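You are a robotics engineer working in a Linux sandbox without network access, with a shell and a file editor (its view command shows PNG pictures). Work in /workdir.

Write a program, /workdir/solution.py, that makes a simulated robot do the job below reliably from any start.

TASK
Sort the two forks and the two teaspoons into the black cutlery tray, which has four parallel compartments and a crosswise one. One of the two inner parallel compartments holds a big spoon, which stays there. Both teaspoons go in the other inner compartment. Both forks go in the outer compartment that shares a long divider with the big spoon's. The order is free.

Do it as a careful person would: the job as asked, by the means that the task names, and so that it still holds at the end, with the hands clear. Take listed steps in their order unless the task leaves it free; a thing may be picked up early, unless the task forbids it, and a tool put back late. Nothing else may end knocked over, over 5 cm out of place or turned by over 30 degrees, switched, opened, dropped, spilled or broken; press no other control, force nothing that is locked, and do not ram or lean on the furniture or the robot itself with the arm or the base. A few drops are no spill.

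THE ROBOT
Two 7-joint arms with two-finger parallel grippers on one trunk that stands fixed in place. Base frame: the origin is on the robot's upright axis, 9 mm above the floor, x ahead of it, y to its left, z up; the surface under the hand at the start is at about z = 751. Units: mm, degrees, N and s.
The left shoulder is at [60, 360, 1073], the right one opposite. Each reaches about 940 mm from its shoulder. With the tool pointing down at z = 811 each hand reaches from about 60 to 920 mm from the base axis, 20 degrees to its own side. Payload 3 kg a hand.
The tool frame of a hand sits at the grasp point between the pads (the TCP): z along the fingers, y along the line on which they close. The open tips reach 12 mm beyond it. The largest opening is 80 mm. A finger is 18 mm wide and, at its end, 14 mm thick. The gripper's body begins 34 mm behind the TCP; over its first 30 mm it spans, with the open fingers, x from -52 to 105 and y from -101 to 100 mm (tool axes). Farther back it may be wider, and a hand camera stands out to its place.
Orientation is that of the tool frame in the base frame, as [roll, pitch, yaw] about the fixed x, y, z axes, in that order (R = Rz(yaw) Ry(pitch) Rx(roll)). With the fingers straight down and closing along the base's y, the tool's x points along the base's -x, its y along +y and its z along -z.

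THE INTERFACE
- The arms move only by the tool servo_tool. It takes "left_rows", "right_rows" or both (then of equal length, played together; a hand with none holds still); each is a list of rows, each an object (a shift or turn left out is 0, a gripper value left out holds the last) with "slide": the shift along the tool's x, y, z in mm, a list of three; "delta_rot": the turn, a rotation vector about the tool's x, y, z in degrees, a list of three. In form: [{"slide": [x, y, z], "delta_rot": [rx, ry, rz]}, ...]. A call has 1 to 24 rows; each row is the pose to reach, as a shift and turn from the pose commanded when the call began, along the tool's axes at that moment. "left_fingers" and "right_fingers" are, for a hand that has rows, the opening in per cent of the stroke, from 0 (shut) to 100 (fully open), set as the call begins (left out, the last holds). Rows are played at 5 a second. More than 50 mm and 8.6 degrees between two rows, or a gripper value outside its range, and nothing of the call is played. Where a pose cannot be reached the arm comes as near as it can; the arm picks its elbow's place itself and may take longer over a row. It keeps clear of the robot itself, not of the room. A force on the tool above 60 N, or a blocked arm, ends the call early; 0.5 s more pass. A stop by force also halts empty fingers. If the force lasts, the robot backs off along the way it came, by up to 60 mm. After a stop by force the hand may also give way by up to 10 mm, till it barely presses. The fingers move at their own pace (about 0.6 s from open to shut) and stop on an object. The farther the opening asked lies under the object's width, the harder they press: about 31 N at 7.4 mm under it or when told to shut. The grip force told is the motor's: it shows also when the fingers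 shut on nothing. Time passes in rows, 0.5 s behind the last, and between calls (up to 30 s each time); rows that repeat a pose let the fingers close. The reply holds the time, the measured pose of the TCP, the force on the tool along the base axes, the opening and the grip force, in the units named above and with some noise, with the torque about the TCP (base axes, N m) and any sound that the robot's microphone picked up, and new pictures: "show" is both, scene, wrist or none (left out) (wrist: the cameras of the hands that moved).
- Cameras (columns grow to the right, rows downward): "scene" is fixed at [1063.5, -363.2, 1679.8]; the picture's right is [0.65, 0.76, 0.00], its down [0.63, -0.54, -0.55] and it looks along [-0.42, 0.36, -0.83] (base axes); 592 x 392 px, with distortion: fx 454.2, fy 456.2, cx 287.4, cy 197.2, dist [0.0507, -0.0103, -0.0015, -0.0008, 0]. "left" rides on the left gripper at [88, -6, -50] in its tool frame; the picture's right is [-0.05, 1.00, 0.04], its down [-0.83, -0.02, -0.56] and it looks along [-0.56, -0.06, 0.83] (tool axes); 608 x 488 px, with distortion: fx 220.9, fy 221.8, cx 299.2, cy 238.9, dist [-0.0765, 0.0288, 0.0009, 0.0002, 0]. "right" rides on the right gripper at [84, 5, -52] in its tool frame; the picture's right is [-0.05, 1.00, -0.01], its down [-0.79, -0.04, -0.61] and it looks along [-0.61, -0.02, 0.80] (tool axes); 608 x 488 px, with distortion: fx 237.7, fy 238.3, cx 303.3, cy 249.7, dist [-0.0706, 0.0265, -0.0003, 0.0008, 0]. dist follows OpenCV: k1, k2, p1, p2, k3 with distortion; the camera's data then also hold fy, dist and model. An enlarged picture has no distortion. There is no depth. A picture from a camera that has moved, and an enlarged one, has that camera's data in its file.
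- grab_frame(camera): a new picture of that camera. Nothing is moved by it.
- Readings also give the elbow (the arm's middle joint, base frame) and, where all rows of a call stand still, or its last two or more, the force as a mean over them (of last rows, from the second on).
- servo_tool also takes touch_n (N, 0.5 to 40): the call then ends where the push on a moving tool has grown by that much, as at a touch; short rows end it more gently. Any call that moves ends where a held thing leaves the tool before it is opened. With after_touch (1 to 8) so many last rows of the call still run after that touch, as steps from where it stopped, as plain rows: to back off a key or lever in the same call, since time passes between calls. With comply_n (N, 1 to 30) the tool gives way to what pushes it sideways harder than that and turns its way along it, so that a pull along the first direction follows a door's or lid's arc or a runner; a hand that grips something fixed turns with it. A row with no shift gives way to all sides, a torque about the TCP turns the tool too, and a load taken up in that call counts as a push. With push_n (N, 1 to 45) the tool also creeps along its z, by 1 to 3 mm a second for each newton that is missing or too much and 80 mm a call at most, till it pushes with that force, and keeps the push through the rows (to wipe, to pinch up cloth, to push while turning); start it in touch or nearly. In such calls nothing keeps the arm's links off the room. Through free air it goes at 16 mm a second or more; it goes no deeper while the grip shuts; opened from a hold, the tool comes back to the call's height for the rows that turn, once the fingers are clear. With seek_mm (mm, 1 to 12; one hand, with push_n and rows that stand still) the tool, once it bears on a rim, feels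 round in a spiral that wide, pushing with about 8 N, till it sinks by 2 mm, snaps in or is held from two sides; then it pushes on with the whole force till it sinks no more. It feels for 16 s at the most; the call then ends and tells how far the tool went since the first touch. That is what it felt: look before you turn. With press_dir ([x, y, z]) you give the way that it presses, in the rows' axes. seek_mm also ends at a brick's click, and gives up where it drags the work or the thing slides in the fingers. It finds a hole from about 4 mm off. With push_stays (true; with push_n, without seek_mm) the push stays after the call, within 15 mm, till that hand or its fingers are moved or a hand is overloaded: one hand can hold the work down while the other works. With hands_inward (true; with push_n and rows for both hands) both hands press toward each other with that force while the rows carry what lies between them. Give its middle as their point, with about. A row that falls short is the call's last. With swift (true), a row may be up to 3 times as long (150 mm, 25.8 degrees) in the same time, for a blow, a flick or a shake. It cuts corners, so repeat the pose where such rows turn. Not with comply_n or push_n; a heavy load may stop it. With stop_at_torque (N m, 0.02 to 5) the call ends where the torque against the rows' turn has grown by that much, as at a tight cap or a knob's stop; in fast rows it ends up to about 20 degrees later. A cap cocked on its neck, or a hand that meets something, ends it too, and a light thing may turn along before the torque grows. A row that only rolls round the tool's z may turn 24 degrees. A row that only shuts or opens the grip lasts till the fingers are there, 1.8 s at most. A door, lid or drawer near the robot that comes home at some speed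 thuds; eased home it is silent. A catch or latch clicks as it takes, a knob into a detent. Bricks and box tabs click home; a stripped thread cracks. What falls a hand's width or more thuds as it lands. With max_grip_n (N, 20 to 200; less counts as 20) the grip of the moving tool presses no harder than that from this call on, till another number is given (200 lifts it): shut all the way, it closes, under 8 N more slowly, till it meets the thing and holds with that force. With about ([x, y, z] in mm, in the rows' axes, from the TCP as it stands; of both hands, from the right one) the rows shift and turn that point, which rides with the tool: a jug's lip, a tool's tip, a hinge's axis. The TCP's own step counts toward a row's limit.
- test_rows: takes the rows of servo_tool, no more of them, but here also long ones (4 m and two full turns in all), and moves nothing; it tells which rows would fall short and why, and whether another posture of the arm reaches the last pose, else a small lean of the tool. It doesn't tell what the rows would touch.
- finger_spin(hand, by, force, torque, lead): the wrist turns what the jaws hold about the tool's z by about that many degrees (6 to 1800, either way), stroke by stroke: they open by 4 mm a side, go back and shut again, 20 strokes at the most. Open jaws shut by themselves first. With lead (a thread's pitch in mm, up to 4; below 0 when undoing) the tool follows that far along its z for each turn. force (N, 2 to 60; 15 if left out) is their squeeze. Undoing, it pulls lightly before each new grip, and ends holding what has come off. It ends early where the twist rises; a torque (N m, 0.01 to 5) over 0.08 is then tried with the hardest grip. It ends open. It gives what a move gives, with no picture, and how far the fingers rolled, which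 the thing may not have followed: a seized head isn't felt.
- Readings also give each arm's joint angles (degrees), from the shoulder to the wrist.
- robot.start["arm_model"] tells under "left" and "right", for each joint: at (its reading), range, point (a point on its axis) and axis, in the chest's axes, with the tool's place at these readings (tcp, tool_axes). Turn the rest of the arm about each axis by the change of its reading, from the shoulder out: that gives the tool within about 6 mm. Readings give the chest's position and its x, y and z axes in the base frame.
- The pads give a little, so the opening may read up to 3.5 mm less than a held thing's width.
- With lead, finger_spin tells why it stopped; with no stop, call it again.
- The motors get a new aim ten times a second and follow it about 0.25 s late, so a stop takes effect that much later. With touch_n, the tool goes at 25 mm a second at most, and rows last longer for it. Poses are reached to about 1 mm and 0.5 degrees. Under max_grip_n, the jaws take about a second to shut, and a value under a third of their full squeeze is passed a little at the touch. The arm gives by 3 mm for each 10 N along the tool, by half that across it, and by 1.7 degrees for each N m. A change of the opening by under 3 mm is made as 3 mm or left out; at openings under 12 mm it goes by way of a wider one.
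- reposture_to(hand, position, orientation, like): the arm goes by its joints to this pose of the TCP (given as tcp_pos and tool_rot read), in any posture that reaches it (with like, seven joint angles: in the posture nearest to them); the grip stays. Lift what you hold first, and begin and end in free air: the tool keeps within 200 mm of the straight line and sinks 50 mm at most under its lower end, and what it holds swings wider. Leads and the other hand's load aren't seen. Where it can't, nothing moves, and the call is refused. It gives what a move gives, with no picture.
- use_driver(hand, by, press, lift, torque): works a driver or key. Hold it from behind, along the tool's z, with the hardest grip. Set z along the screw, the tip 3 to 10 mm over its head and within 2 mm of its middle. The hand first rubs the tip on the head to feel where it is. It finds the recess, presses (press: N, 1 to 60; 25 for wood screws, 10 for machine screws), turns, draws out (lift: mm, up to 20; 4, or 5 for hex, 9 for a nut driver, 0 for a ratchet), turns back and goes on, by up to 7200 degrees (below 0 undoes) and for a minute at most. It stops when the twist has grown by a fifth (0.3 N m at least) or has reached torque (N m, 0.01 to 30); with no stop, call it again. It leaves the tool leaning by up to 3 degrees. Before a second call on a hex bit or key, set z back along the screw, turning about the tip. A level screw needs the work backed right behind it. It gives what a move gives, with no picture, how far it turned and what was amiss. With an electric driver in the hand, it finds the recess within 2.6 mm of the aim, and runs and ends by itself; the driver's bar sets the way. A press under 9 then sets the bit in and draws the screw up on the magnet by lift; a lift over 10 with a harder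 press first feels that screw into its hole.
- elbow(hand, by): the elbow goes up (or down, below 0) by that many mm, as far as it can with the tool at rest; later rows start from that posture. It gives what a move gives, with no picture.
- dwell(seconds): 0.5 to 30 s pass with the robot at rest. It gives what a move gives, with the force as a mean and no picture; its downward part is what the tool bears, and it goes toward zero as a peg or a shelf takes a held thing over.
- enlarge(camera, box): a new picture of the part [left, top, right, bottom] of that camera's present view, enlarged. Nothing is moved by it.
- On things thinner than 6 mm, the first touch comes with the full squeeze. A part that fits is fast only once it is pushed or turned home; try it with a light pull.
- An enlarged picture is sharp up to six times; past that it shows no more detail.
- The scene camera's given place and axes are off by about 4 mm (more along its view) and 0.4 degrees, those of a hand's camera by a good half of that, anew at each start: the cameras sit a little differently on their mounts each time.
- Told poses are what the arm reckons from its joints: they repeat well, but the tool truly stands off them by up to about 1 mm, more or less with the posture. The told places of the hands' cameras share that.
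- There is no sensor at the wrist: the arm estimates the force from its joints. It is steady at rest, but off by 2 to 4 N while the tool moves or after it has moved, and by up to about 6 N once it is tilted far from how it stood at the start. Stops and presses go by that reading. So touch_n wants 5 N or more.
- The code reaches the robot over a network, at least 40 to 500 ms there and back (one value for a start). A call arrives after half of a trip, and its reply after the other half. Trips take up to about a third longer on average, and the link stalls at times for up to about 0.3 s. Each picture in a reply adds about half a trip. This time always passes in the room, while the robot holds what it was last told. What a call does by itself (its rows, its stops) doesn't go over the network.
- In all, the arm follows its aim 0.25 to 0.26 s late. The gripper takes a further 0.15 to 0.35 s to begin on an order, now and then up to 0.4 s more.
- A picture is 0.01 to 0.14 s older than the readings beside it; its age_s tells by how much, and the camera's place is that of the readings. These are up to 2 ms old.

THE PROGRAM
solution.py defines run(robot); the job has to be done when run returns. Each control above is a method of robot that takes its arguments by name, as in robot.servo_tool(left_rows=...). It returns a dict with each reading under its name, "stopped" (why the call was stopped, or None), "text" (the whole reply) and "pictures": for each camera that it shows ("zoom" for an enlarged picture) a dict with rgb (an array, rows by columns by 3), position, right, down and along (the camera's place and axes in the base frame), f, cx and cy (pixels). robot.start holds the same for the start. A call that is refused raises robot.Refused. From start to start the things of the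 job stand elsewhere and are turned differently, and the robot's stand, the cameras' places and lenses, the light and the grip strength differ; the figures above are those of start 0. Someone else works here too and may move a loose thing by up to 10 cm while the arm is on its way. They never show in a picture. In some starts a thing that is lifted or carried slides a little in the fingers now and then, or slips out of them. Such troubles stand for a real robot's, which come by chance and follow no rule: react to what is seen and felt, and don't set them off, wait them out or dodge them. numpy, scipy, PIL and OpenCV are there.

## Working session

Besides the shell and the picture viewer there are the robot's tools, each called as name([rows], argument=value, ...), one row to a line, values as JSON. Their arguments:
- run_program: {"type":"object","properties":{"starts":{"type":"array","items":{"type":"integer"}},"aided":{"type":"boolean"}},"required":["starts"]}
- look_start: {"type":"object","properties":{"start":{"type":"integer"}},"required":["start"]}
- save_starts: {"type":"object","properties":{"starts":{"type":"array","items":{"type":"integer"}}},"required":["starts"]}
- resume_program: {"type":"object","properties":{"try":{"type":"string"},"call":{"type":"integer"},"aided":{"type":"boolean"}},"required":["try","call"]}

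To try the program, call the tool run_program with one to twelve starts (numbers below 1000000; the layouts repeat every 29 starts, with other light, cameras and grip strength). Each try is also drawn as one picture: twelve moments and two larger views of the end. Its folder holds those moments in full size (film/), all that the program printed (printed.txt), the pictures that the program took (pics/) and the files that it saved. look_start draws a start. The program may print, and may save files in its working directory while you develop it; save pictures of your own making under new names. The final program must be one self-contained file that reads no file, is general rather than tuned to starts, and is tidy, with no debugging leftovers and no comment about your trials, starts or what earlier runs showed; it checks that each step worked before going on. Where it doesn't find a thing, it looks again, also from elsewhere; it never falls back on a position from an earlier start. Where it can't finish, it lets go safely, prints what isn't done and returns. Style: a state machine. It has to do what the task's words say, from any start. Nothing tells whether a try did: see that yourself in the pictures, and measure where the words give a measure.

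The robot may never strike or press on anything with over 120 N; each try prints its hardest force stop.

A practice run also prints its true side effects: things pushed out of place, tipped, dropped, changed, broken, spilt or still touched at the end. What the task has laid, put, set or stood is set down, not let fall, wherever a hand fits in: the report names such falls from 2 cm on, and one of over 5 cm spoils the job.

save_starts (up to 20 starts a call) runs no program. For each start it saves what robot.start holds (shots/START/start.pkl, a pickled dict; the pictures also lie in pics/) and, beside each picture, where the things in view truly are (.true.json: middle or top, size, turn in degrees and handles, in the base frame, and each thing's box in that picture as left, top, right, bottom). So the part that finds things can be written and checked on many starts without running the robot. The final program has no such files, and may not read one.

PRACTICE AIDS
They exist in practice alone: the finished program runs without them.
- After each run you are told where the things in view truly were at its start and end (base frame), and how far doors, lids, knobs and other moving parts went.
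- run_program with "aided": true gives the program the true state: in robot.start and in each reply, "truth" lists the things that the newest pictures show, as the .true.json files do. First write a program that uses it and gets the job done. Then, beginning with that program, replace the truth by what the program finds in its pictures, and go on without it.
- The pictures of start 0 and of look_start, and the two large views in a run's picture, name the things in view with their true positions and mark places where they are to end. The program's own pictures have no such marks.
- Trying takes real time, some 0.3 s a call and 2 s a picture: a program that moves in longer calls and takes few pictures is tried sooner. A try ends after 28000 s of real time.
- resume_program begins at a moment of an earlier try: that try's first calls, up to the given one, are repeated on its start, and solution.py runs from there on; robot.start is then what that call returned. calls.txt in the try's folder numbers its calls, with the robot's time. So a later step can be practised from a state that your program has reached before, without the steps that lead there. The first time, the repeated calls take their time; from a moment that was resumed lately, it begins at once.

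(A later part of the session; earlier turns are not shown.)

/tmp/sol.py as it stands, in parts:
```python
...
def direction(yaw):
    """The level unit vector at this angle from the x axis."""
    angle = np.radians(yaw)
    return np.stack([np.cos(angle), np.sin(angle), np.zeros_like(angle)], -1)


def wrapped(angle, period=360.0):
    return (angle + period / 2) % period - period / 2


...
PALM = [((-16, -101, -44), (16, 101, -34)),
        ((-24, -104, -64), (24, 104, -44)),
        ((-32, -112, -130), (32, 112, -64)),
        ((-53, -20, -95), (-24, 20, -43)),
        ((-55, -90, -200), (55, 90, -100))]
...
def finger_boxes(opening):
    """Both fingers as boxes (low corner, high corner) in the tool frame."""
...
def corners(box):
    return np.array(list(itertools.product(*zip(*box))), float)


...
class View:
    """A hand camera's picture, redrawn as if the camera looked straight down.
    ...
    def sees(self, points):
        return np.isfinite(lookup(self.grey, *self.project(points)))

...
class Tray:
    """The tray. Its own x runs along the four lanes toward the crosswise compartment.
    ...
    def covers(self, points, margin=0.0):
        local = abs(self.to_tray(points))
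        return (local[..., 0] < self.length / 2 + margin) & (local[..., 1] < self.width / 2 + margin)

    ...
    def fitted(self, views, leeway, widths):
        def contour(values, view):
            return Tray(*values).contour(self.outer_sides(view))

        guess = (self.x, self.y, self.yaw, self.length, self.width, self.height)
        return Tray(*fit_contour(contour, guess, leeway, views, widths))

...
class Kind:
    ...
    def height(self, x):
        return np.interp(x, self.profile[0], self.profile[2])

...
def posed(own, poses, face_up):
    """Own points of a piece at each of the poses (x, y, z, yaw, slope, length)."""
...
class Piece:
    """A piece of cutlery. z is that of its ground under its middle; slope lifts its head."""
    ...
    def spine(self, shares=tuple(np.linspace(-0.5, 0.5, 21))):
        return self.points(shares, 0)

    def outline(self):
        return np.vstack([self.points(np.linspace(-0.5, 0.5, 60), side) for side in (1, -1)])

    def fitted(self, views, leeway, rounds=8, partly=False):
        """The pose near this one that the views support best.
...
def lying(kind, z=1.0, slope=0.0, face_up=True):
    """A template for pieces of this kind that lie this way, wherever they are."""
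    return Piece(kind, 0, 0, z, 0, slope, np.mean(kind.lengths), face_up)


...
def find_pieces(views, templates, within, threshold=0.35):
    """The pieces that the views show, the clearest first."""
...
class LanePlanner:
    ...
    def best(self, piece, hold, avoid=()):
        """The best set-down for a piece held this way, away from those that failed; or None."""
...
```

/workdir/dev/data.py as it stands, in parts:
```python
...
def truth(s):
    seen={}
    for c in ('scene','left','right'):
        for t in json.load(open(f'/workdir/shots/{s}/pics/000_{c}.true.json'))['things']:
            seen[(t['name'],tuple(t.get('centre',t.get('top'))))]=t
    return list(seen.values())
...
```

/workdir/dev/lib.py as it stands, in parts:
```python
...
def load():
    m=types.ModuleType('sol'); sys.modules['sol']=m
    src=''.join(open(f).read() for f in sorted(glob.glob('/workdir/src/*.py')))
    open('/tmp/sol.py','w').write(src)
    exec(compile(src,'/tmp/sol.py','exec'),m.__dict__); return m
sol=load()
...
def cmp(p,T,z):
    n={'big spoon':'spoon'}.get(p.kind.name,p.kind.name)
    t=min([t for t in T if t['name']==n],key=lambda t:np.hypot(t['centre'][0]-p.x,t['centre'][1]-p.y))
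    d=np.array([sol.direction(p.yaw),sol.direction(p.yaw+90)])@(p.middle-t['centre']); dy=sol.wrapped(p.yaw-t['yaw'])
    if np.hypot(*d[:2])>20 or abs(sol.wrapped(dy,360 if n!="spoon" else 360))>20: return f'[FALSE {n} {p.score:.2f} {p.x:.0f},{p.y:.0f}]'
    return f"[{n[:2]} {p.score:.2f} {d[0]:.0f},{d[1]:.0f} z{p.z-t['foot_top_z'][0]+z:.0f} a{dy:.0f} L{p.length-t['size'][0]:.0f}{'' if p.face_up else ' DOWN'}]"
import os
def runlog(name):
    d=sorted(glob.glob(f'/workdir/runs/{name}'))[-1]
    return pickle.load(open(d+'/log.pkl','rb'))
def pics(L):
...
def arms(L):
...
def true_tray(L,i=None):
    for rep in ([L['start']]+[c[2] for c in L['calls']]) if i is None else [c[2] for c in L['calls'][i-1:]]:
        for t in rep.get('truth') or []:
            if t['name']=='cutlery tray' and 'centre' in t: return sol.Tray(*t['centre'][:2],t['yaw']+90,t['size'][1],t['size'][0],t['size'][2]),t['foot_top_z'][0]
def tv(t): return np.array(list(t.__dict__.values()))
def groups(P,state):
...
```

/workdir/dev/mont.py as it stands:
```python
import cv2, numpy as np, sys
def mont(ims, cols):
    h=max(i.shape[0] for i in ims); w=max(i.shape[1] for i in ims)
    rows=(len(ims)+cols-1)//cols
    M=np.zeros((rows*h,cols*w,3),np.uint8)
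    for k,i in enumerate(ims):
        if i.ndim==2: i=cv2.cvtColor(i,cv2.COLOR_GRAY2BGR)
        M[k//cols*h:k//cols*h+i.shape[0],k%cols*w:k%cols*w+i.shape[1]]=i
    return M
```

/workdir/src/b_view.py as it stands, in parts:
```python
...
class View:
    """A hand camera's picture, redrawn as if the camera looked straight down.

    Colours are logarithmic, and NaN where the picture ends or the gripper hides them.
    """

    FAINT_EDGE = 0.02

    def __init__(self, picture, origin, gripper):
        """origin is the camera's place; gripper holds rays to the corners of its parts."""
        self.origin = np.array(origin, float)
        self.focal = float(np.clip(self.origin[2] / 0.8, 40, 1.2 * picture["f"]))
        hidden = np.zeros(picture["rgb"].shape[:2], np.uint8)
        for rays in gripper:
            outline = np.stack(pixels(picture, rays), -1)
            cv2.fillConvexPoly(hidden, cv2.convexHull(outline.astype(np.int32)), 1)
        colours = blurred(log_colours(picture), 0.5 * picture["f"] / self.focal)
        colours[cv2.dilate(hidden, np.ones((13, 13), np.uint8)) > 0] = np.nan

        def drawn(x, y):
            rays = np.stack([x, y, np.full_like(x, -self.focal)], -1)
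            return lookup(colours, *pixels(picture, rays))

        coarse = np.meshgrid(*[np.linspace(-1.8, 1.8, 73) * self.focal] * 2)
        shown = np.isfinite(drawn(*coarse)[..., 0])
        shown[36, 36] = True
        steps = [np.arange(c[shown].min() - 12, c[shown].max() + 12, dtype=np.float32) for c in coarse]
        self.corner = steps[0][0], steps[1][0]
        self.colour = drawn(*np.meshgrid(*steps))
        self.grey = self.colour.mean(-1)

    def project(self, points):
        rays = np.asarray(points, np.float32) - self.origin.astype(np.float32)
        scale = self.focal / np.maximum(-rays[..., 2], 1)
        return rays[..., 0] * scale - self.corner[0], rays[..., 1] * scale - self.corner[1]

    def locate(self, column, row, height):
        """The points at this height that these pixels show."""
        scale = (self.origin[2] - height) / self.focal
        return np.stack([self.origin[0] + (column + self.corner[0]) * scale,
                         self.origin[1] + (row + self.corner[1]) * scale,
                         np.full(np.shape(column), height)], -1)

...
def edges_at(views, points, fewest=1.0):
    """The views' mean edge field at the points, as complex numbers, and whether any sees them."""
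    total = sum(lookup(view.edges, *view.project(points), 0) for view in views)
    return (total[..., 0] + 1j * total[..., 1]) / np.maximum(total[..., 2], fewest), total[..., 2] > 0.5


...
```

View /workdir/view/a.png

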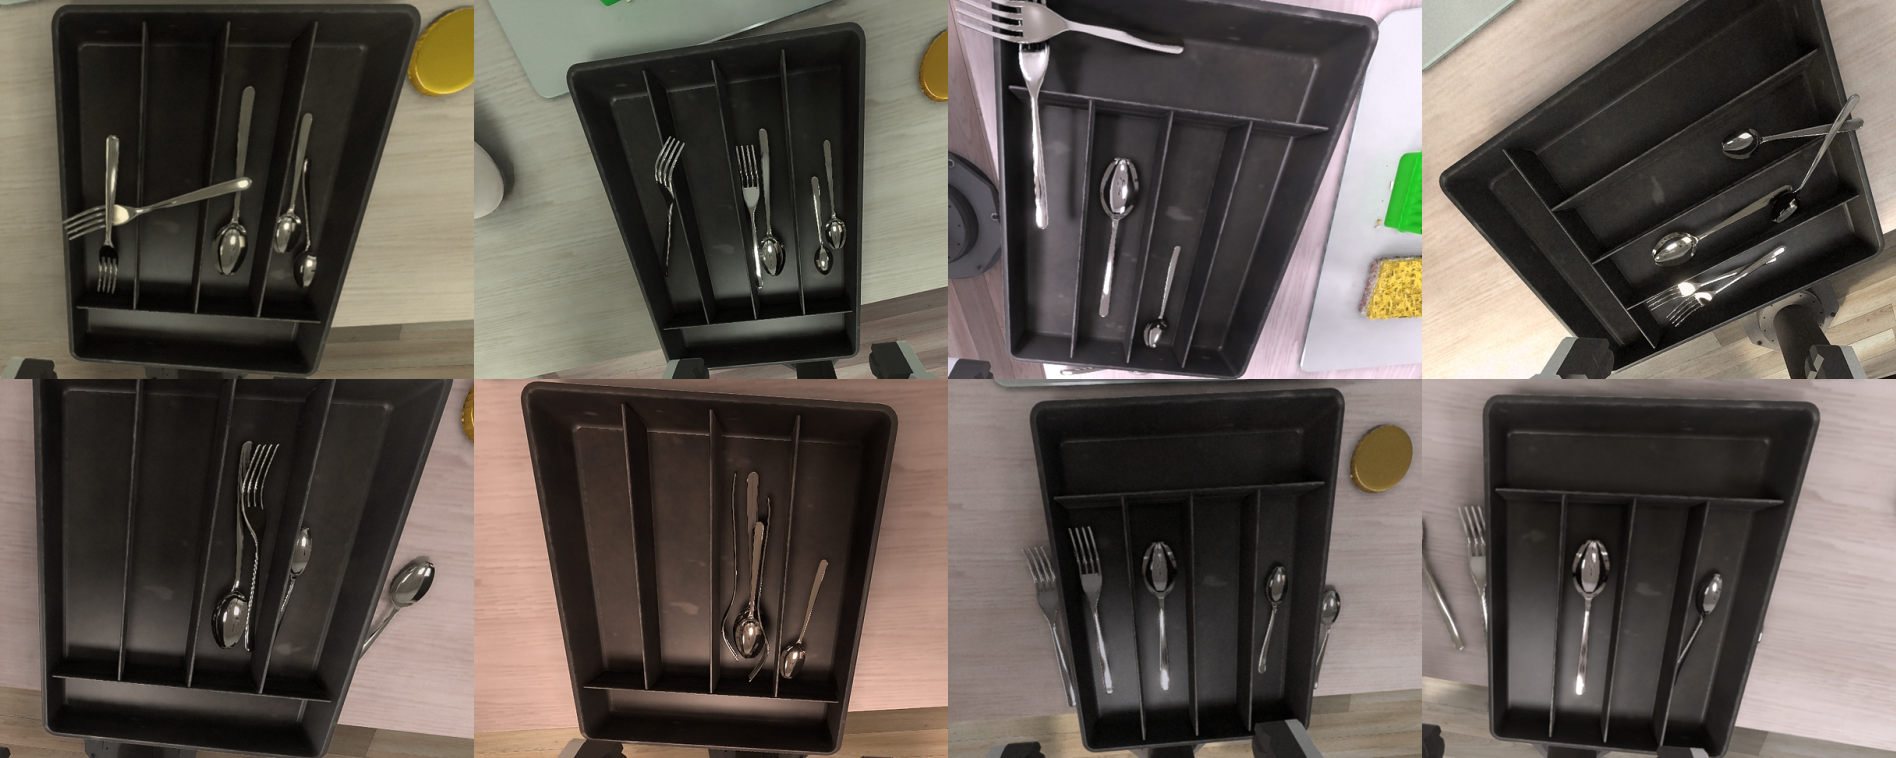

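```bash
cd /workdir/dev; cat > mkset.py <<'E'
"collect the look_twice pairs and the surveys of the run logs, with the truth"
from lib import *
os.makedirs('/workdir/sets',exist_ok=True)
for d in sorted(glob.glob('/workdir/runs/'+sys.argv[1])):
    name=os.path.basename(d); L=runlog(name); P=pics(L); A=arms(L); T,z=true_tray(L)
    def item(p):
        a=A[p['hand']]; a.readings=p['rd']
        return dict(pic=p['pic'],pose=a.base_pose,width=a.width,err=a.camera_error,table=a.table_seen,truth=p['truth'],state=p['state'],i=p['i'],hand=p['hand'])
    pairs=[]; k=0
    while k<len(P)-3:
        if [p['zoom'] for p in P[k:k+4]]==[False,True,False,True]: pairs.append([item(p) for p in P[k:k+4]]); k+=4
        else: k+=1
    used={q['i'] for p in pairs for q in p}
    pickle.dump(dict(name=name,tray=tv(T),z=z,pairs=pairs,surveys=[[item(p) for p in g] for g in groups(P,'SURVEY')],
        singles=[item(p) for p in P if p['i'] not in used and p['state']!='SURVEY']),open(f'/workdir/sets/{name}.pkl','wb'))
E
cat >> lib.py <<'E'
def sets(pat='*'):
    for f in sorted(glob.glob(f'/workdir/sets/{pat}.pkl')): yield pickle.load(open(f,'rb'))
def V(q):
    place,turn=q['pose']; o=q['pic']['position']+turn@q['err']
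    return sol.View(q['pic'],o-q['table']*sol.UP,[sol.corners(b)@turn.T+place-o for b in sol.finger_boxes(q['width'])+sol.PALM[:1]])
def cutlery(q): return [t for t in q['truth'] if t['name'] in('fork','teaspoon','spoon')]
def match(p,q):
    "truth entry and errors (along, across, yaw, length), or None"
    n={'big spoon':'spoon'}.get(p.kind.name,p.kind.name); best=None
    for t in cutlery(q):
        d=np.array([sol.direction(t['yaw']),sol.direction(t['yaw']+90)])@(p.middle-t['centre']); dy=sol.wrapped(p.yaw-t['yaw'])
        if t['name']==n and abs(d[0])<20 and abs(d[1])<10 and abs(dy)<(15 if t['tilt']<30 else 45) and (best is None or np.hypot(*d)<np.hypot(*best[1][:2])): best=t,np.array([*d,dy,p.length-t['size'][0]])
    return best
E
python mkset.py '00[789]_*'; python - <<'E'
from lib import *
import collections
c=collections.Counter()
for S_ in sets():
    for p in S_['pairs']: c[p[0]['state']]+=1
    if S_['name'].startswith('009'): print(S_['name'],[(t['name'][:3],t['tilt'],t['size'][0],[round(v-S_['z']) for v in t['foot_top_z']]) for t in cutlery(S_['pairs'][-1][0]) if t['name']!='spoon'])
print(c)
E
```

```text
009_start10 [('for', 0, 207.0, [5, 26]), ('for', 0, 207.0, [0, 22]), ('tea', 3, 140.0, [0, 15]), ('tea', 0, 140.0, [5, 19])]
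009_start11 [('for', 0, 209.0, [0, 24]), ('for', 0, 209.0, [0, 24]), ('tea', 176, 140.0, [-3, 19]), ('tea', 18, 140.0, [0, 23])]
009_start3 [('for', 12, 182.0, [28, 69]), ('for', 24, 182.0, [-8, 85]), ('tea', 18, 140.0, [-1, 23]), ('tea', 13, 140.0, [0, 22])]
009_start4 [('for', 153, 190.0, [-16, 72]), ('for', 2, 190.0, [3, 34]), ('tea', 176, 140.0, [1, 24]), ('tea', 18, 140.0, [0, 23])]
009_start5 [('for', 18, 187.0, [1, 80]), ('for', 2, 187.0, [39, 66]), ('tea', 176, 140.0, [-4, 19]), ('tea', 0, 140.0, [4, 18])]
009_start7 [('for', 0, 182.0, [4, 25]), ('for', 2, 182.0, [3, 29]), ('tea', 30, 140.0, [-5, 77]), ('tea', 25, 140.0, [-3, 70])]
009_start8 [('for', 21, 187.0, [4, 35]), ('for', 0, 187.0, [0, 23]), ('tea', 18, 140.0, [0, 23]), ('tea', 13, 140.0, [-3, 18])]
009_start9 [('for', 98, 190.0, [-5, 31]), ('for', 85, 190.0, [-3, 43]), ('tea', 0, 140.0, [4, 18]), ('tea', 8, 140.0, [8, 32])]
Counter({'INSPECT': 81, 'CHECK_TRAY': 77, 'CARRY': 32, 'FINISH': 24})
```

```bash
cd /workdir/dev; cat > e1.py <<'E'
from lib import *
import multiprocessing as mp
cv2.setNumThreads(1)
def work(f):
    S_=pickle.load(open(f,'rb')); T=sol.Tray(*S_['tray']); out=[]
    for pr in S_['pairs']:
        if pr[0]['state'] not in('INSPECT','FINISH'): continue
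        Z=[V(pr[1]),V(pr[3])]
        ps=sol.find_pieces(Z,[sol.lying(k) for k in(sol.FORK,sol.TEASPOON)],lambda p:~T.covers(p),0.2)
        got=set()
        for p in ps:
            m=match(p,pr[1]); full=min(v.sees(p.outline()).mean() for v in Z)>.97
            if m: got.add(tuple(m[0]['centre']))
            out.append(('T' if m and full else 'P' if m else 'F',S_['name'],pr[1]['i'],p.kind.name,p.score,p.pose,m[1] if m else None,full))
        for t in cutlery(pr[1]):
            ends=t['centre']+np.outer(np.linspace(-.55,.55,9)*t['size'][0],sol.direction(t['yaw']))-S_['z']*sol.UP
            if tuple(t['centre']) not in got and not T.covers(ends,10).any() and all(v.sees(ends).all() for v in Z): out.append(('M',S_['name'],pr[1]['i'],t['name'],0,t['centre'],None,True))
    return out
if __name__=='__main__':
    R=sum(mp.Pool(2).map(work,sorted(glob.glob('/workdir/sets/*.pkl'))),[])
    pickle.dump(R,open('/tmp/e1.pkl','wb'))
    Tt=[r for r in R if r[0]=='T']
    for k in('fork','teaspoon'):
        E=np.array([r[6] for r in Tt if r[3]==k]); print(k,len(E),'scores',np.percentile([r[4] for r in Tt if r[3]==k],[0,5,25,50,100]),'mean',E.mean(0),'sd',E.std(0),'max',abs(E).max(0))
    for r in sorted([r for r in R if r[0]=='F'],key=lambda r:-r[4])[:12]: print(r[1:4],round(r[4],2),r[5].round(0),r[7])
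    print([r[1:4] for r in R if r[0]=='M'])
E
time python e1.py; python - <<'E'
from lib import *
print({tuple(t['size']) for s in range(18) for t in truth(s) if t['name'] in('fork','teaspoon','spoon')})
E
```

```text
fork 42 scores [0.51 0.55 0.56 0.59 0.66] mean [-1.75  0.12 -0.15 -4.01] sd [1.64 0.71 0.48 2.52] max [ 5.15  1.62  0.94 10.99]
teaspoon 35 scores [0.47 0.52 0.54 0.58 0.68] mean [-0.97 -0.05  0.63 -1.21] sd [2.48 1.33 1.1  3.49] max [ 6.52  3.14  3.78 10.  ]
('009_start7', 26, 'teaspoon') 0.51 [490. 542.   0. 102.  -2. 131.] False
('007_start0', 72, 'fork') 0.46 [1025. -292.   -1.  179.   -2.  208.] False
('009_start7', 41, 'teaspoon') 0.44 [603. 457.  -3.  51.   2. 130.] False
('009_start7', 47, 'teaspoon') 0.42 [491. 536.  -0. 104.  -2. 147.] False
('009_start5', 56, 'fork') 0.38 [665. -66.  -3. 173.   0. 184.] False
('009_start9', 160, 'teaspoon') 0.37 [1056.  329.   -1.  251.    3.  130.] False
('007_start0', 72, 'fork') 0.37 [ 981. -409.   -1.  266.   -4.  190.] True
('009_start4', 48, 'fork') 0.36 [701. 185.  -1. 177.  -2. 211.] True
('007_start0', 45, 'teaspoon') 0.36 [ 703. -218.    2.  172.   -2.  144.] False
('009_start3', 214, 'teaspoon') 0.36 [ 835. -149.    0.  358.    0.  142.] False
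('009_start10', 147, 'teaspoon') 0.36 [ 788. -133.   -4.   48.    1.  132.] False
('009_start10', 27, 'fork') 0.36 [872. 167.  -1.  92.   1. 184.] False
[]
{(189.0, 39.0, 18.0), (189.0, 24.0, 22.0), (191.0, 24.0, 20.0), (182.0, 23.0, 21.0), (195.0, 25.0, 22.0), (183.0, 24.0, 23.0), (194.0, 25.0, 23.0), (185.0, 24.0, 23.0), (192.0, 25.0, 22.0), (192.0, 25.0, 20.0), (140.0, 29.0, 14.0), (187.0, 24.0, 20.0), (190.0, 24.0, 23.0), (187.0, 24.0, 23.0), (194.0, 25.0, 22.0), (207.0, 27.0, 21.0), (209.0, 27.0, 23.0)}
real	1m8.895s
user	2m1.109s
sys	0m11.747s
```

```bash
cd /workdir/dev; sed -i 's/self.origin\[2\] \/ 0.8, 40/self.origin[2] \/ 0.6, 40/' ../src/b_view.py; python e1.py | cut -c1-200 | grep -v False;  sed -i 's/FAINT_EDGE = 0.02/FAINT_EDGE = 0.014/' ../src/b_view.py; python e1.py | cut -c1-200 | grep -v False; sed -i 's/self.origin\[2\] \/ 0.6, 40/self.origin[2] \/ 0.8, 40/' ../src/b_view.py; python e1.py | cut -c1-200 | grep -v False; sed -i 's/FAINT_EDGE = 0.014/FAINT_EDGE = 0.02/' ../src/b_view.py
```

```text
fork 42 scores [0.51 0.55 0.58 0.6  0.65] mean [-2.    0.06 -0.14 -4.19] sd [1.39 0.7  0.46 1.78] max [4.93 1.75 0.96 7.14]
teaspoon 35 scores [0.45 0.52 0.55 0.58 0.68] mean [-0.34 -0.14  0.54 -0.15] sd [1.58 1.1  0.94 2.31] max [6.5  2.72 3.88 9.54]
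('007_start0', 72, 'fork') 0.38 [ 979. -409.    2.  266.   -4.  188.] True
('009_start4', 33, 'teaspoon') 0.34 [644. 199.  -2. 361.  -3. 136.] True
[]
fork 42 scores [0.53 0.56 0.59 0.61 0.67] mean [-2.09  0.06 -0.15 -4.02] sd [1.5  0.71 0.46 2.49] max [5.07 1.76 0.95 9.69]
teaspoon 35 scores [0.49 0.53 0.57 0.58 0.69] mean [-0.66 -0.11  0.66 -0.46] sd [1.91 1.13 0.96 2.79] max [6.38 2.71 3.85 9.66]
('007_start0', 72, 'fork') 0.42 [ 977. -409.    5.  267.   -6.  186.] True
('009_start9', 58, 'fork') 0.4 [734. 184.  -1. 355.  -2. 215.] True
[]
fork 42 scores [0.53 0.55 0.57 0.6  0.67] mean [-1.82  0.08 -0.13 -3.61] sd [1.8  0.72 0.49 2.82] max [ 5.66  1.62  0.85 11.1 ]
teaspoon 37 scores [0.21 0.42 0.55 0.59 0.69] mean [-1.12 -0.25  0.91 -0.76] sd [2.46 1.54 1.25 3.82] max [ 6.95  4.83  3.78 10.  ]
('009_start9', 58, 'fork') 0.41 [742. 187.   3. 357.  -5. 214.] True
('009_start11', 87, 'teaspoon') 0.41 [629. -69.  -4.  -1.  -1. 150.] True
('007_start0', 72, 'fork') 0.39 [ 982. -409.   -2.  267.   -5.  190.] True
[]
```

```bash
cd /workdir/dev; sed -i 's/self.origin\[2\] \/ 0.8, 40/self.origin[2] \/ 0.6, 40/' ../src/b_view.py; cat > /tmp/t1.py <<'E'
from lib import *
acc={}
xs=np.arange(-.62,.62,.0016); ys=np.arange(-.15,.1501,.0016); X,Y=np.meshgrid(xs,ys)
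for S_ in sets():
    T=sol.Tray(*S_['tray'])
    for pr in S_['pairs']:
        if pr[0]['state']!='INSPECT': continue
        Z=[V(pr[1]),V(pr[3])]
        for t in cutlery(pr[1]):
            if t['name']=='spoon' or t['tilt']>1: continue
            kind=sol.FORK if t['name']=='fork' else sol.TEASPOON
            p=sol.Piece(kind,*t['centre'][:2],0,t['yaw'],0,t['size'][0])
            if T.covers(p.spine()).any() or min(v.sees(p.outline()).mean() for v in Z)<1: continue
            p=p.fitted(Z,(0.01,1,1,.7,0,0))
            own=np.stack([X,Y,kind.height(X)],-1).reshape(-1,3)
            f,_=sol.edges_at(Z,sol.posed(own,[p.pose],True)[0]); acc.setdefault(kind,[]).append((f*np.exp(-2j*np.radians(p.yaw))).reshape(X.shape))
ims=[]
for kind,a in acc.items():
    m=np.mean(a,0); hsv=np.dstack([np.degrees(np.angle(m))%360/2,np.full(m.shape,200),np.clip(abs(m)*330,0,255)]).astype(np.uint8)
    im=cv2.resize(cv2.cvtColor(hsv,cv2.COLOR_HSV2BGR),None,fx=2,fy=2)
    for x,y,z in kind.probes: cv2.circle(im,(int((x-xs[0])/.0008+1),int((y-ys[0])/.0008+1)),2,(255,255,255),-1)
    ims.append(im); print(kind.name,len(a))
cv2.imwrite('../view/a.png',mont(ims,1))
E
PYTHONPATH=.:$PYTHONPATH python /tmp/t1.py
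```

```text
teaspoon 29
fork 42
```

View /workdir/view/a.png

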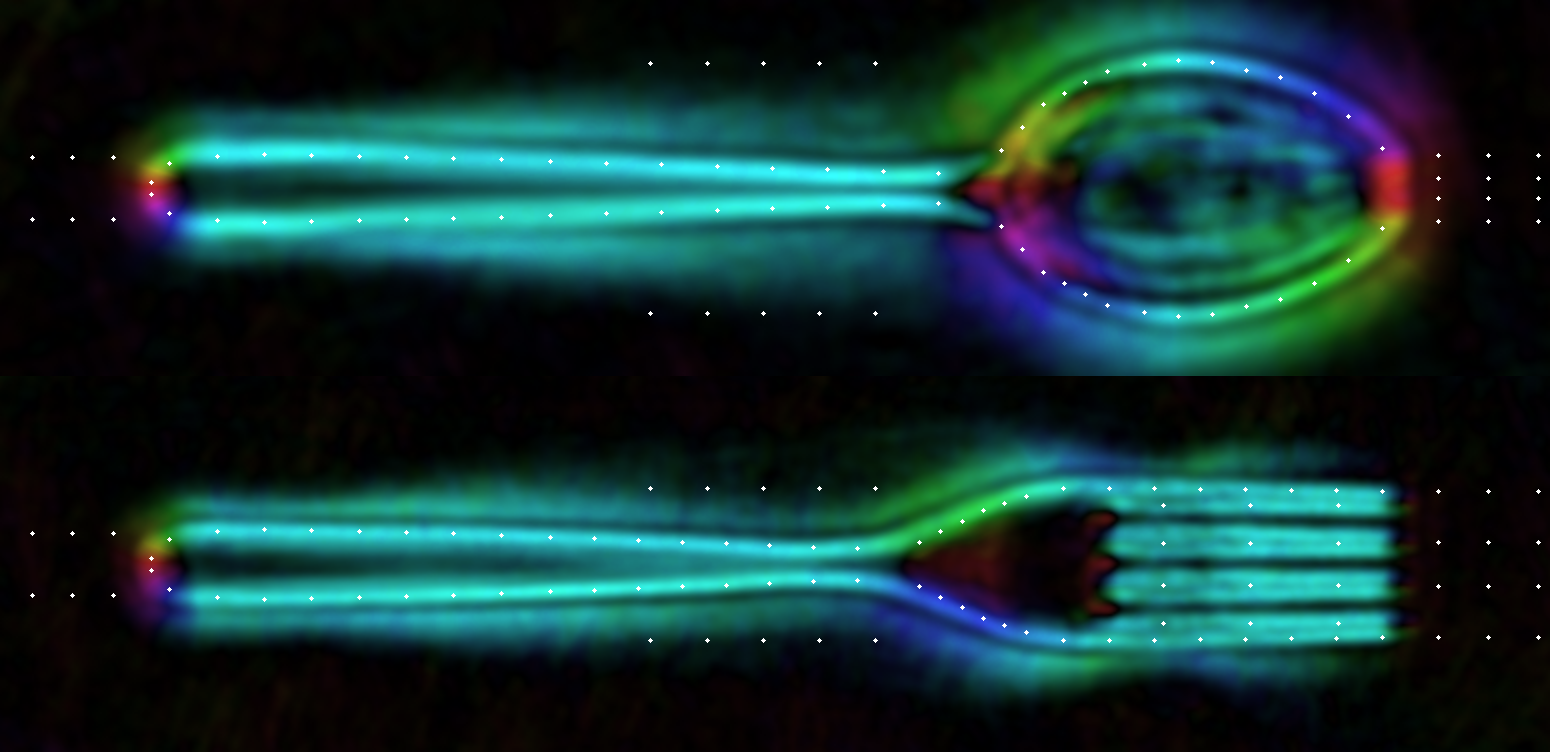

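```bash
cd /workdir/dev; cat > /tmp/t1.py <<'E'
from lib import *
ims=[]
for S_ in list(sets('008_start6'))+list(sets('008_start17'))+list(sets('009_start4')):
    Q=[q for q in S_['singles'] if q['state'] in('GRASP','AIM') and q['width']>2]
    if S_['name']=='009_start4': Q=Q[:2]
    if S_['name']=='008_start17': Q=Q[4:]
    ims+=[cv2.resize(q['pic']['rgb'][...,::-1],None,fx=.62,fy=.62,interpolation=cv2.INTER_AREA) for q in Q]
cv2.imwrite('../view/a.png',mont(ims,4))
E
PYTHONPATH=.:$PYTHONPATH python /tmp/t1.py
```

```text
(no output)
```

View /workdir/view/a.png

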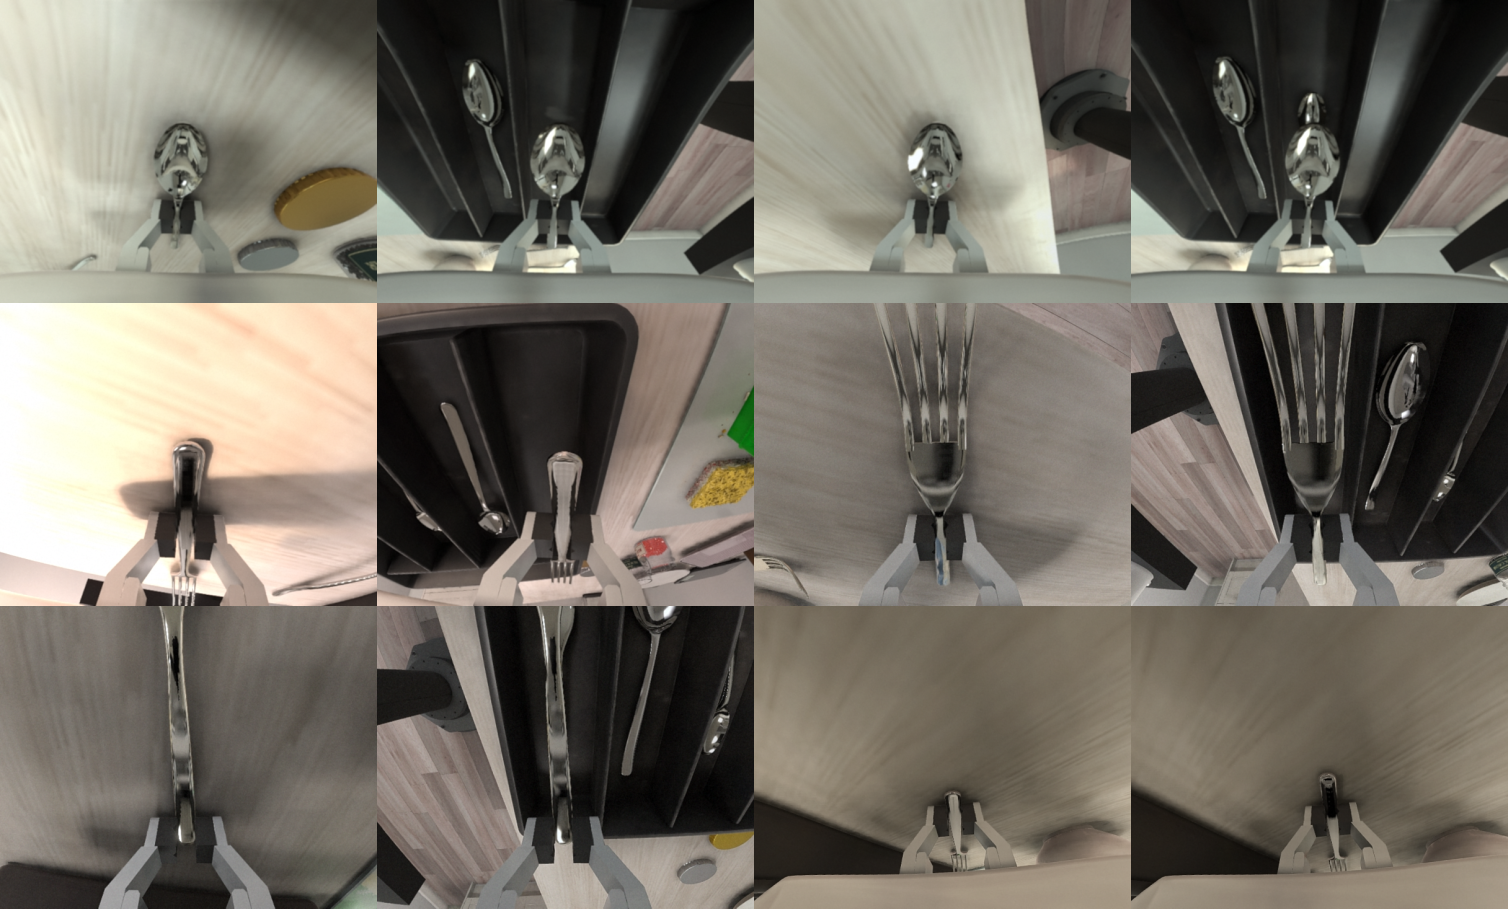

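```bash
cd /workdir; cat > src/d_piece.py <<'E'
# ---------------------------------------------------------------- the cutlery

class Kind:
    """A kind of cutlery: its range of lengths and its shape, in shares of its length.

    A piece's own x runs from its middle toward its head, and its z up from what it lies on.
    Probes are points at which edges of a given direction are looked for. They come in
    groups: five on the outline, and three beside it that should find nothing.
    """

    def __init__(self, name, lengths, profile, shoulders, tines=()):
        """profile lists x, half the width and the height; tines lists their y."""
        self.name, self.lengths = name, lengths
        self.profile = np.array(profile).T

        def on_tines(*places):
            return [(x, side * y, self.height(x), -1) for x in places for y in tines for side in (1, -1)]

        tip, widest = self.half_width(0.49), self.half_width(0.3)
        groups = [
            self.sides(-0.47, -0.22, 8),
            self.sides(-0.18, shoulders[0] - 0.05, 8),
            [(x, y, z, 1j * np.sign(c.imag)) for x, y, z, c in self.sides(*shoulders, 6)],
            self.sides(shoulders[1] + 0.03, 0.48, 8) + on_tines(0.29, 0.37, 0.45),
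            [(-0.499, y, 0.01, 1) for y in (-0.008, 0, 0.008)]
            + (on_tines(0.487) or [(0.492, y, self.height(0.5), 1) for y in (-0.015, 0, 0.015)]),
            [(x, y, 0.01, -1) for x in np.linspace(-0.64, -0.52, 5) for y in (-0.026, 0.026)],
            [(x, y * tip, self.height(0.5), -1) for x in (0.51, 0.55, 0.59) for y in (-0.9, -0.3, 0.3, 0.9)],
            [(x, y * widest, 0.04, -1) for x in np.linspace(-0.1, 0.06, 5) for y in (-1, 1)],
        ]
        probes = np.array([probe for group in groups for probe in group], np.complex64)
        self.probes, self.directions = probes[:, :3].real, probes[:, 3]
        self.groups = np.repeat(np.eye(len(groups), dtype=np.float32), [len(g) for g in groups], 0)

    def half_width(self, x):
        return np.interp(x, self.profile[0], self.profile[1])

    def height(self, x):
        return np.interp(x, self.profile[0], self.profile[2])

    def sides(self, start, end, count):
        """Probes on both sides of a stretch of the outline."""
        probes = []
        for x in np.linspace(start, end, count):
            flare = (self.half_width(x + 0.012) - self.half_width(x - 0.012)) / 0.024
            for side in (1, -1):
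                normal = complex(-flare, side)
                probes.append((x, side * self.half_width(x), self.height(x), (normal / abs(normal)) ** 2))
        return probes

    def scores(self, poses, views, claimed=None, parts=slice(None)):
        """How well the views show these parts of a piece at each pose (0 to 1).

        Edges on the claimed outline, which belong to other pieces, don't count.
        """
        points = posed(self.probes, poses)
        field, seen = edges_at(views, points)
        turn = np.exp(2j * np.radians(poses[:, 3:4])).astype(np.complex64)
        support = (field * np.conj(self.directions * turn)).real
        for view in views if claimed is not None else ():
            mine, theirs = (np.stack(view.project(p), -1) for p in (points, claimed))
            support[np.linalg.norm(mine[..., None, :] - theirs, axis=-1).min(-1) < 3] = 0
        counts = np.maximum(seen @ self.groups, 0.6 * self.groups.sum(0))
        end, neck, shoulders, head, tips, past_end, past_head, flanks = np.maximum(support @ self.groups / counts, 0).T
        evidence = [end - 0.8 * past_end, neck - 0.5 * flanks, shoulders, head - 0.8 * past_head]
        return np.exp(np.log(np.maximum(evidence, 0) + 0.02)[parts].mean(0)) * (0.85 + 0.3 * tips)


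def posed(own, poses):
    """Own points of a piece at each of the poses (x, y, z, yaw, slope, roll, length)."""
    poses = np.asarray(poses, np.float32)
    yaw, slope, roll = np.exp(1j * np.radians(poses[:, 3:6])).T[..., None]
    x, y, z = np.asarray(own, np.float32).T
    section = (y + 1j * (z - ROLL_AXIS)) * roll
    side = (x + 1j * (section.imag + ROLL_AXIS)) * slope
    plan = (side.real + 1j * section.real) * yaw
    return poses[:, None, :3] + poses[:, None, 6:] * np.stack([plan.real, plan.imag, side.imag], -1)


ROLL_AXIS = 0.04  # its height in a piece, as a share of the length
SPOON_PROFILE = [(-0.5, 0.008, 0.011), (-0.48, 0.027, 0.01), (-0.42, 0.029, 0.007),
                 (-0.29, 0.026, 0.021), (0, 0.016, 0.075), (0.14, 0.012, 0.093),
                 (0.17, 0.02, 0.085), (0.215, 0.068, 0.078), (0.27, 0.096, 0.074),
                 (0.335, 0.104, 0.072), (0.415, 0.088, 0.072), (0.47, 0.055, 0.072),
                 (0.5, 0.014, 0.072)]
FORK_PROFILE = [(-0.5, 0.008, 0.013), (-0.48, 0.026, 0.011), (-0.43, 0.027, 0.008),
                (-0.26, 0.024, 0.019), (0, 0.014, 0.05), (0.07, 0.012, 0.06),
                (0.11, 0.018, 0.06), (0.17, 0.047, 0.047), (0.22, 0.061, 0.028),
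                (0.265, 0.061, 0.013), (0.33, 0.061, 0.005), (0.38, 0.06, 0.018),
                (0.5, 0.058, 0.106)]
FORK = Kind("fork", (174, 218), FORK_PROFILE, (0.115, 0.2), tines=(0.018, 0.05))
TEASPOON = Kind("teaspoon", (128, 152), SPOON_PROFILE, (0.18, 0.265))
BIG_SPOON = Kind("big spoon", (174, 204), SPOON_PROFILE, (0.18, 0.265))


@dataclass(frozen=True)
class Piece:
    """A piece of cutlery. z is that of its ground under its middle; slope lifts its head."""

    kind: Kind
    x: float
    y: float
    z: float
    yaw: float
    slope: float
    roll: float
    length: float
    score: float = 0.0

    @property
    def pose(self):
        return np.array([self.x, self.y, self.z, self.yaw, self.slope, self.roll, self.length])

    @property
    def middle(self):
        return self.pose[:3]

    def points(self, shares, side):
        shares = np.atleast_1d(shares)
        own = np.stack([shares, side * self.kind.half_width(shares), self.kind.height(shares)], -1)
        return posed(own, [self.pose])[0].astype(float)

    def spine(self, shares=tuple(np.linspace(-0.5, 0.5, 21))):
        return self.points(shares, 0)

    def outline(self):
        return np.vstack([self.points(np.linspace(-0.5, 0.5, 80), side) for side in (1, -1)])

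    def in_sight(self, views):
        """Whether the views show both ends of the piece, and what lies beyond them."""
        return edges_at(views, self.spine((-0.56, -0.5, 0.3, 0.5, 0.56)))[1].all()

    def fitted(self, views, leeway, partly=False):
        """The pose near this one that the views support best.

        leeway is how far it may be off: along, across, in z, yaw, slope, roll and length.
        With partly, the parts of it that are out of sight don't count.
        """
        basis = np.diag(np.array(leeway, float))
        basis[:2, :3] = leeway[0] * direction(self.yaw), leeway[1] * direction(self.yaw + 90)
        seen = edges_at(views, posed(self.kind.probes, [self.pose])[0])[1]
        parts = (seen @ self.kind.groups > 0.5 * self.kind.groups.sum(0))[:4]
        if not (partly and parts.any()):
            parts = slice(None)
        random = np.random.default_rng(0)
        mean, spread = np.zeros(7), np.eye(7)
        for _ in range(10):
            steps = np.vstack([np.zeros(7), mean, random.multivariate_normal(mean, spread, 200)])
            poses = self.pose + steps @ basis
            poses[:, 6] = np.clip(poses[:, 6], *self.kind.lengths)
            scores = self.kind.scores(poses, views, parts=parts)
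            order = np.argsort(0.002 * (steps ** 2).sum(1) - scores)
            mean, spread = steps[order[:12]].mean(0), 0.2 * spread + np.cov(steps[order[:16]].T)
        return Piece(self.kind, *poses[order[0]], float(scores[order[0]]))

    def ranged(self, view, views):
        """Of the poses that look like this one in the view, the one that all views support best."""
        heights = np.arange(4.0, 84.0, 4.0)[:, None]
        end, head = (view.origin + (point - view.origin) * (view.origin[2] - heights) / (view.origin[2] - point[2])
                     for point in self.spine((-0.4, 0.2)))
        spans, heads = (head - end[:, None]).reshape(-1, 3), np.tile(head, (len(end), 1))
        poses = []
        for roll in (0, 45, -45, 135, -135, 180):
            rise = (self.kind.height(0.2) - self.kind.height(-0.4)) * np.cos(np.radians(roll))
            slope = np.arctan2(spans[:, 2], np.hypot(*spans[:, :2].T)) - np.arctan2(rise, 0.6)
            batch = np.column_stack([np.zeros_like(spans), np.degrees(np.arctan2(spans[:, 1], spans[:, 0])),
                                     np.degrees(slope), np.full(len(spans), roll),
                                     np.clip(np.linalg.norm(spans, axis=1) / 0.6, *self.kind.lengths)])
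            batch[:, :3] = heads - posed([(0.2, 0, self.kind.height(0.2))], batch)[:, 0]
            poses.append(batch)
        poses = np.vstack(poses)
        scores = self.kind.scores(poses, views)
        return Piece(self.kind, *poses[scores.argmax()], float(scores.max()))


def lying(kind, z=0.0, slope=0.0, roll=0.0):
    """A template for pieces of this kind that lie this way, wherever they are."""
    return Piece(kind, 0, 0, z, 0, slope, roll, np.mean(kind.lengths))


def guess_pieces(view, template, within):
    """The likeliest poses in one view for a piece that lies like the template."""
    column, row, yaw = view.streaks
    middles = view.locate(column, row, template.spine(0.0)[0, 2])
    keep = within(middles) & (np.linalg.norm(middles - view.origin, axis=1) < 1.5 * view.origin[2])
    turns = np.array([-2.5, 0, 2.5, 177.5, 180, 182.5])
    poses = np.tile(template.pose, (keep.sum() * len(turns), 1))
    poses[:, :2] = np.repeat(middles[keep, :2], len(turns), 0)
    poses[:, 3] = (yaw[keep, None] + turns).ravel()
    scores = template.kind.scores(poses, [view]) if keep.any() else np.zeros(1)
    guesses = []
    while len(guesses) < 5 and scores.max() > 0.17:
        best = poses[scores.argmax()]
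        guesses.append(Piece(template.kind, *best, float(scores.max())))
        alike = abs(wrapped(poses[:, 3] - best[3])) < 15
        scores[alike & (np.linalg.norm(poses[:, :2] - best[:2], axis=1) < 15)] = 0
    return guesses


def same_pose(a, b):
    gaps = np.linalg.norm(a.spine((-0.5, 0.5)) - b.spine((-0.5, 0.5)), axis=1)
    return a.kind is b.kind and a.roll == b.roll and gaps.max() < 6


def find_pieces(views, templates, within, threshold, any_height=False):
    """The pieces that the views show within a region, the clearest first."""
    guesses = [guess.ranged(view, views) if any_height else guess
               for view in views for template in templates
               for guess in guess_pieces(view, template, within)]
    distinct = []
    for guess in sorted(guesses, key=lambda piece: -piece.score):
        if len(distinct) < 40 and not any(same_pose(guess, other) for other in distinct):
            distinct.append(guess)
    fits = []
    for guess in distinct:
        near = [view for view in views if view.sees(guess.spine()).mean() > 0.6]
        near = sorted(near, key=lambda view: np.linalg.norm(view.origin - guess.middle))[:3]
        if near:
            leeway = (5, 2, 3, 2, 3, 12, 8) if any_height else (5, 2, 1.5, 2, 0.7, 4, 8)
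            fits.append((guess.fitted(near, leeway), near))
    pieces, claimed = [], None
    while fits:
        scores = [fit.kind.scores(fit.pose[None], near, claimed)[0] for fit, near in fits]
        if max(scores) < threshold:
            break
        fit, near = fits.pop(int(np.argmax(scores)))
        claimed = fit.outline() if claimed is None else np.vstack([claimed, fit.outline()])
        if fit.in_sight(near):
            pieces.append(replace(fit, score=float(max(scores))))
    return pieces


E
python - <<'E'
s=open('src/b_view.py').read()
s=s.replace('''    def __init__(self, picture, origin, gripper):
        """origin is the camera's place; gripper holds rays to the corners of its parts."""
''','''    def __init__(self, picture, origin, gripper, height=0.0):
        """origin is the camera's place, and gripper holds rays to the corners of its parts.

        height is that of the things to be looked at.
        """
''').replace("self.origin[2] / 0.6, 40","(self.origin[2] - height) / self.PIXEL, 40").replace("    FAINT_EDGE = 0.02\n","    FAINT_EDGE = 0.02\n    PIXEL = 0.6\n")
open('src/b_view.py','w').write(s)
s=open('dev/lib.py').read()
s=s.replace("def V(q):","def V(q,h=0):").replace("sol.finger_boxes(q['width'])+sol.PALM[:1]])","sol.finger_boxes(q['width'])+sol.PALM[:1]],h)")
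open('dev/lib.py','w').write(s)
s=open('dev/e1.py').read()
s=s.replace("[sol.lying(k) for k in(sol.FORK,sol.TEASPOON)]","[sol.lying(k,0,*a) for k in(sol.FORK,sol.TEASPOON) for a in((0,0),(6,180))]").replace("    print([r[1:4] for r in R if r[0]=='M'])","    print([r[1:4] for r in R if r[0]=='M']); print('down',[(*r[1:4],round(r[4],2)) for r in Tt if abs(r[5][5])>90])")
open('dev/e1.py','w').write(s)
E
cd dev; time python e1.py | cut -c1-400
```

```text
fork 43 scores [0.2  0.55 0.6  0.63 0.71] mean [-1.1   0.2  -0.19 -2.24] sd [1.56 0.9  0.62 1.9 ] max [6.18 3.91 2.98 8.34]
teaspoon 34 scores [0.48 0.55 0.59 0.62 0.75] mean [ 0.1  -0.4   0.2   0.36] sd [1.07 0.84 0.44 0.58] max [2.4  2.59 1.25 1.91]
('007_start0', 72, 'fork') 0.35 [ 980. -411.   -1.  263.   -1.    2.  203.] True
('007_start0', 72, 'teaspoon') 0.32 [1024. -292.   -1.  185.   -0.    1.  131.] False
('009_start4', 283, 'fork') 0.26 [932.  52.   1. 265.   0.  -6. 196.] True
('009_start11', 168, 'teaspoon') 0.25 [838.  58.  -0. 273.  -0.   3. 146.] True
('009_start5', 146, 'fork') 0.25 [804.  51.   0. 267.   0.  -3. 204.] True
('008_start13', 100, 'teaspoon') 0.25 [731. 297.  -2. 172.   0.  -2. 128.] True
('009_start7', 217, 'teaspoon') 0.24 [ 954. -355.    0.   66.    0.   -3.  135.] True
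('009_start9', 154, 'fork') 0.24 [886. 145.  -1.  99.  -0.   7. 184.] True
('008_start17', 102, 'fork') 0.24 [696. 161.  -0. 171.   0.  -1. 188.] True
('009_start8', 163, 'teaspoon') 0.24 [999.  94.   0. 286.  -1.   5. 146.] True
('009_start4', 297, 'teaspoon') 0.24 [ 844. -349.   -1.   81.   -0.    0.  131.] True
('009_start10', 147, 'teaspoon') 0.23 [933. -57.   0.  95.  -0.   3. 129.] True
[]
down []
real	3m34.153s
user	5m54.905s
sys	0m52.216s
```

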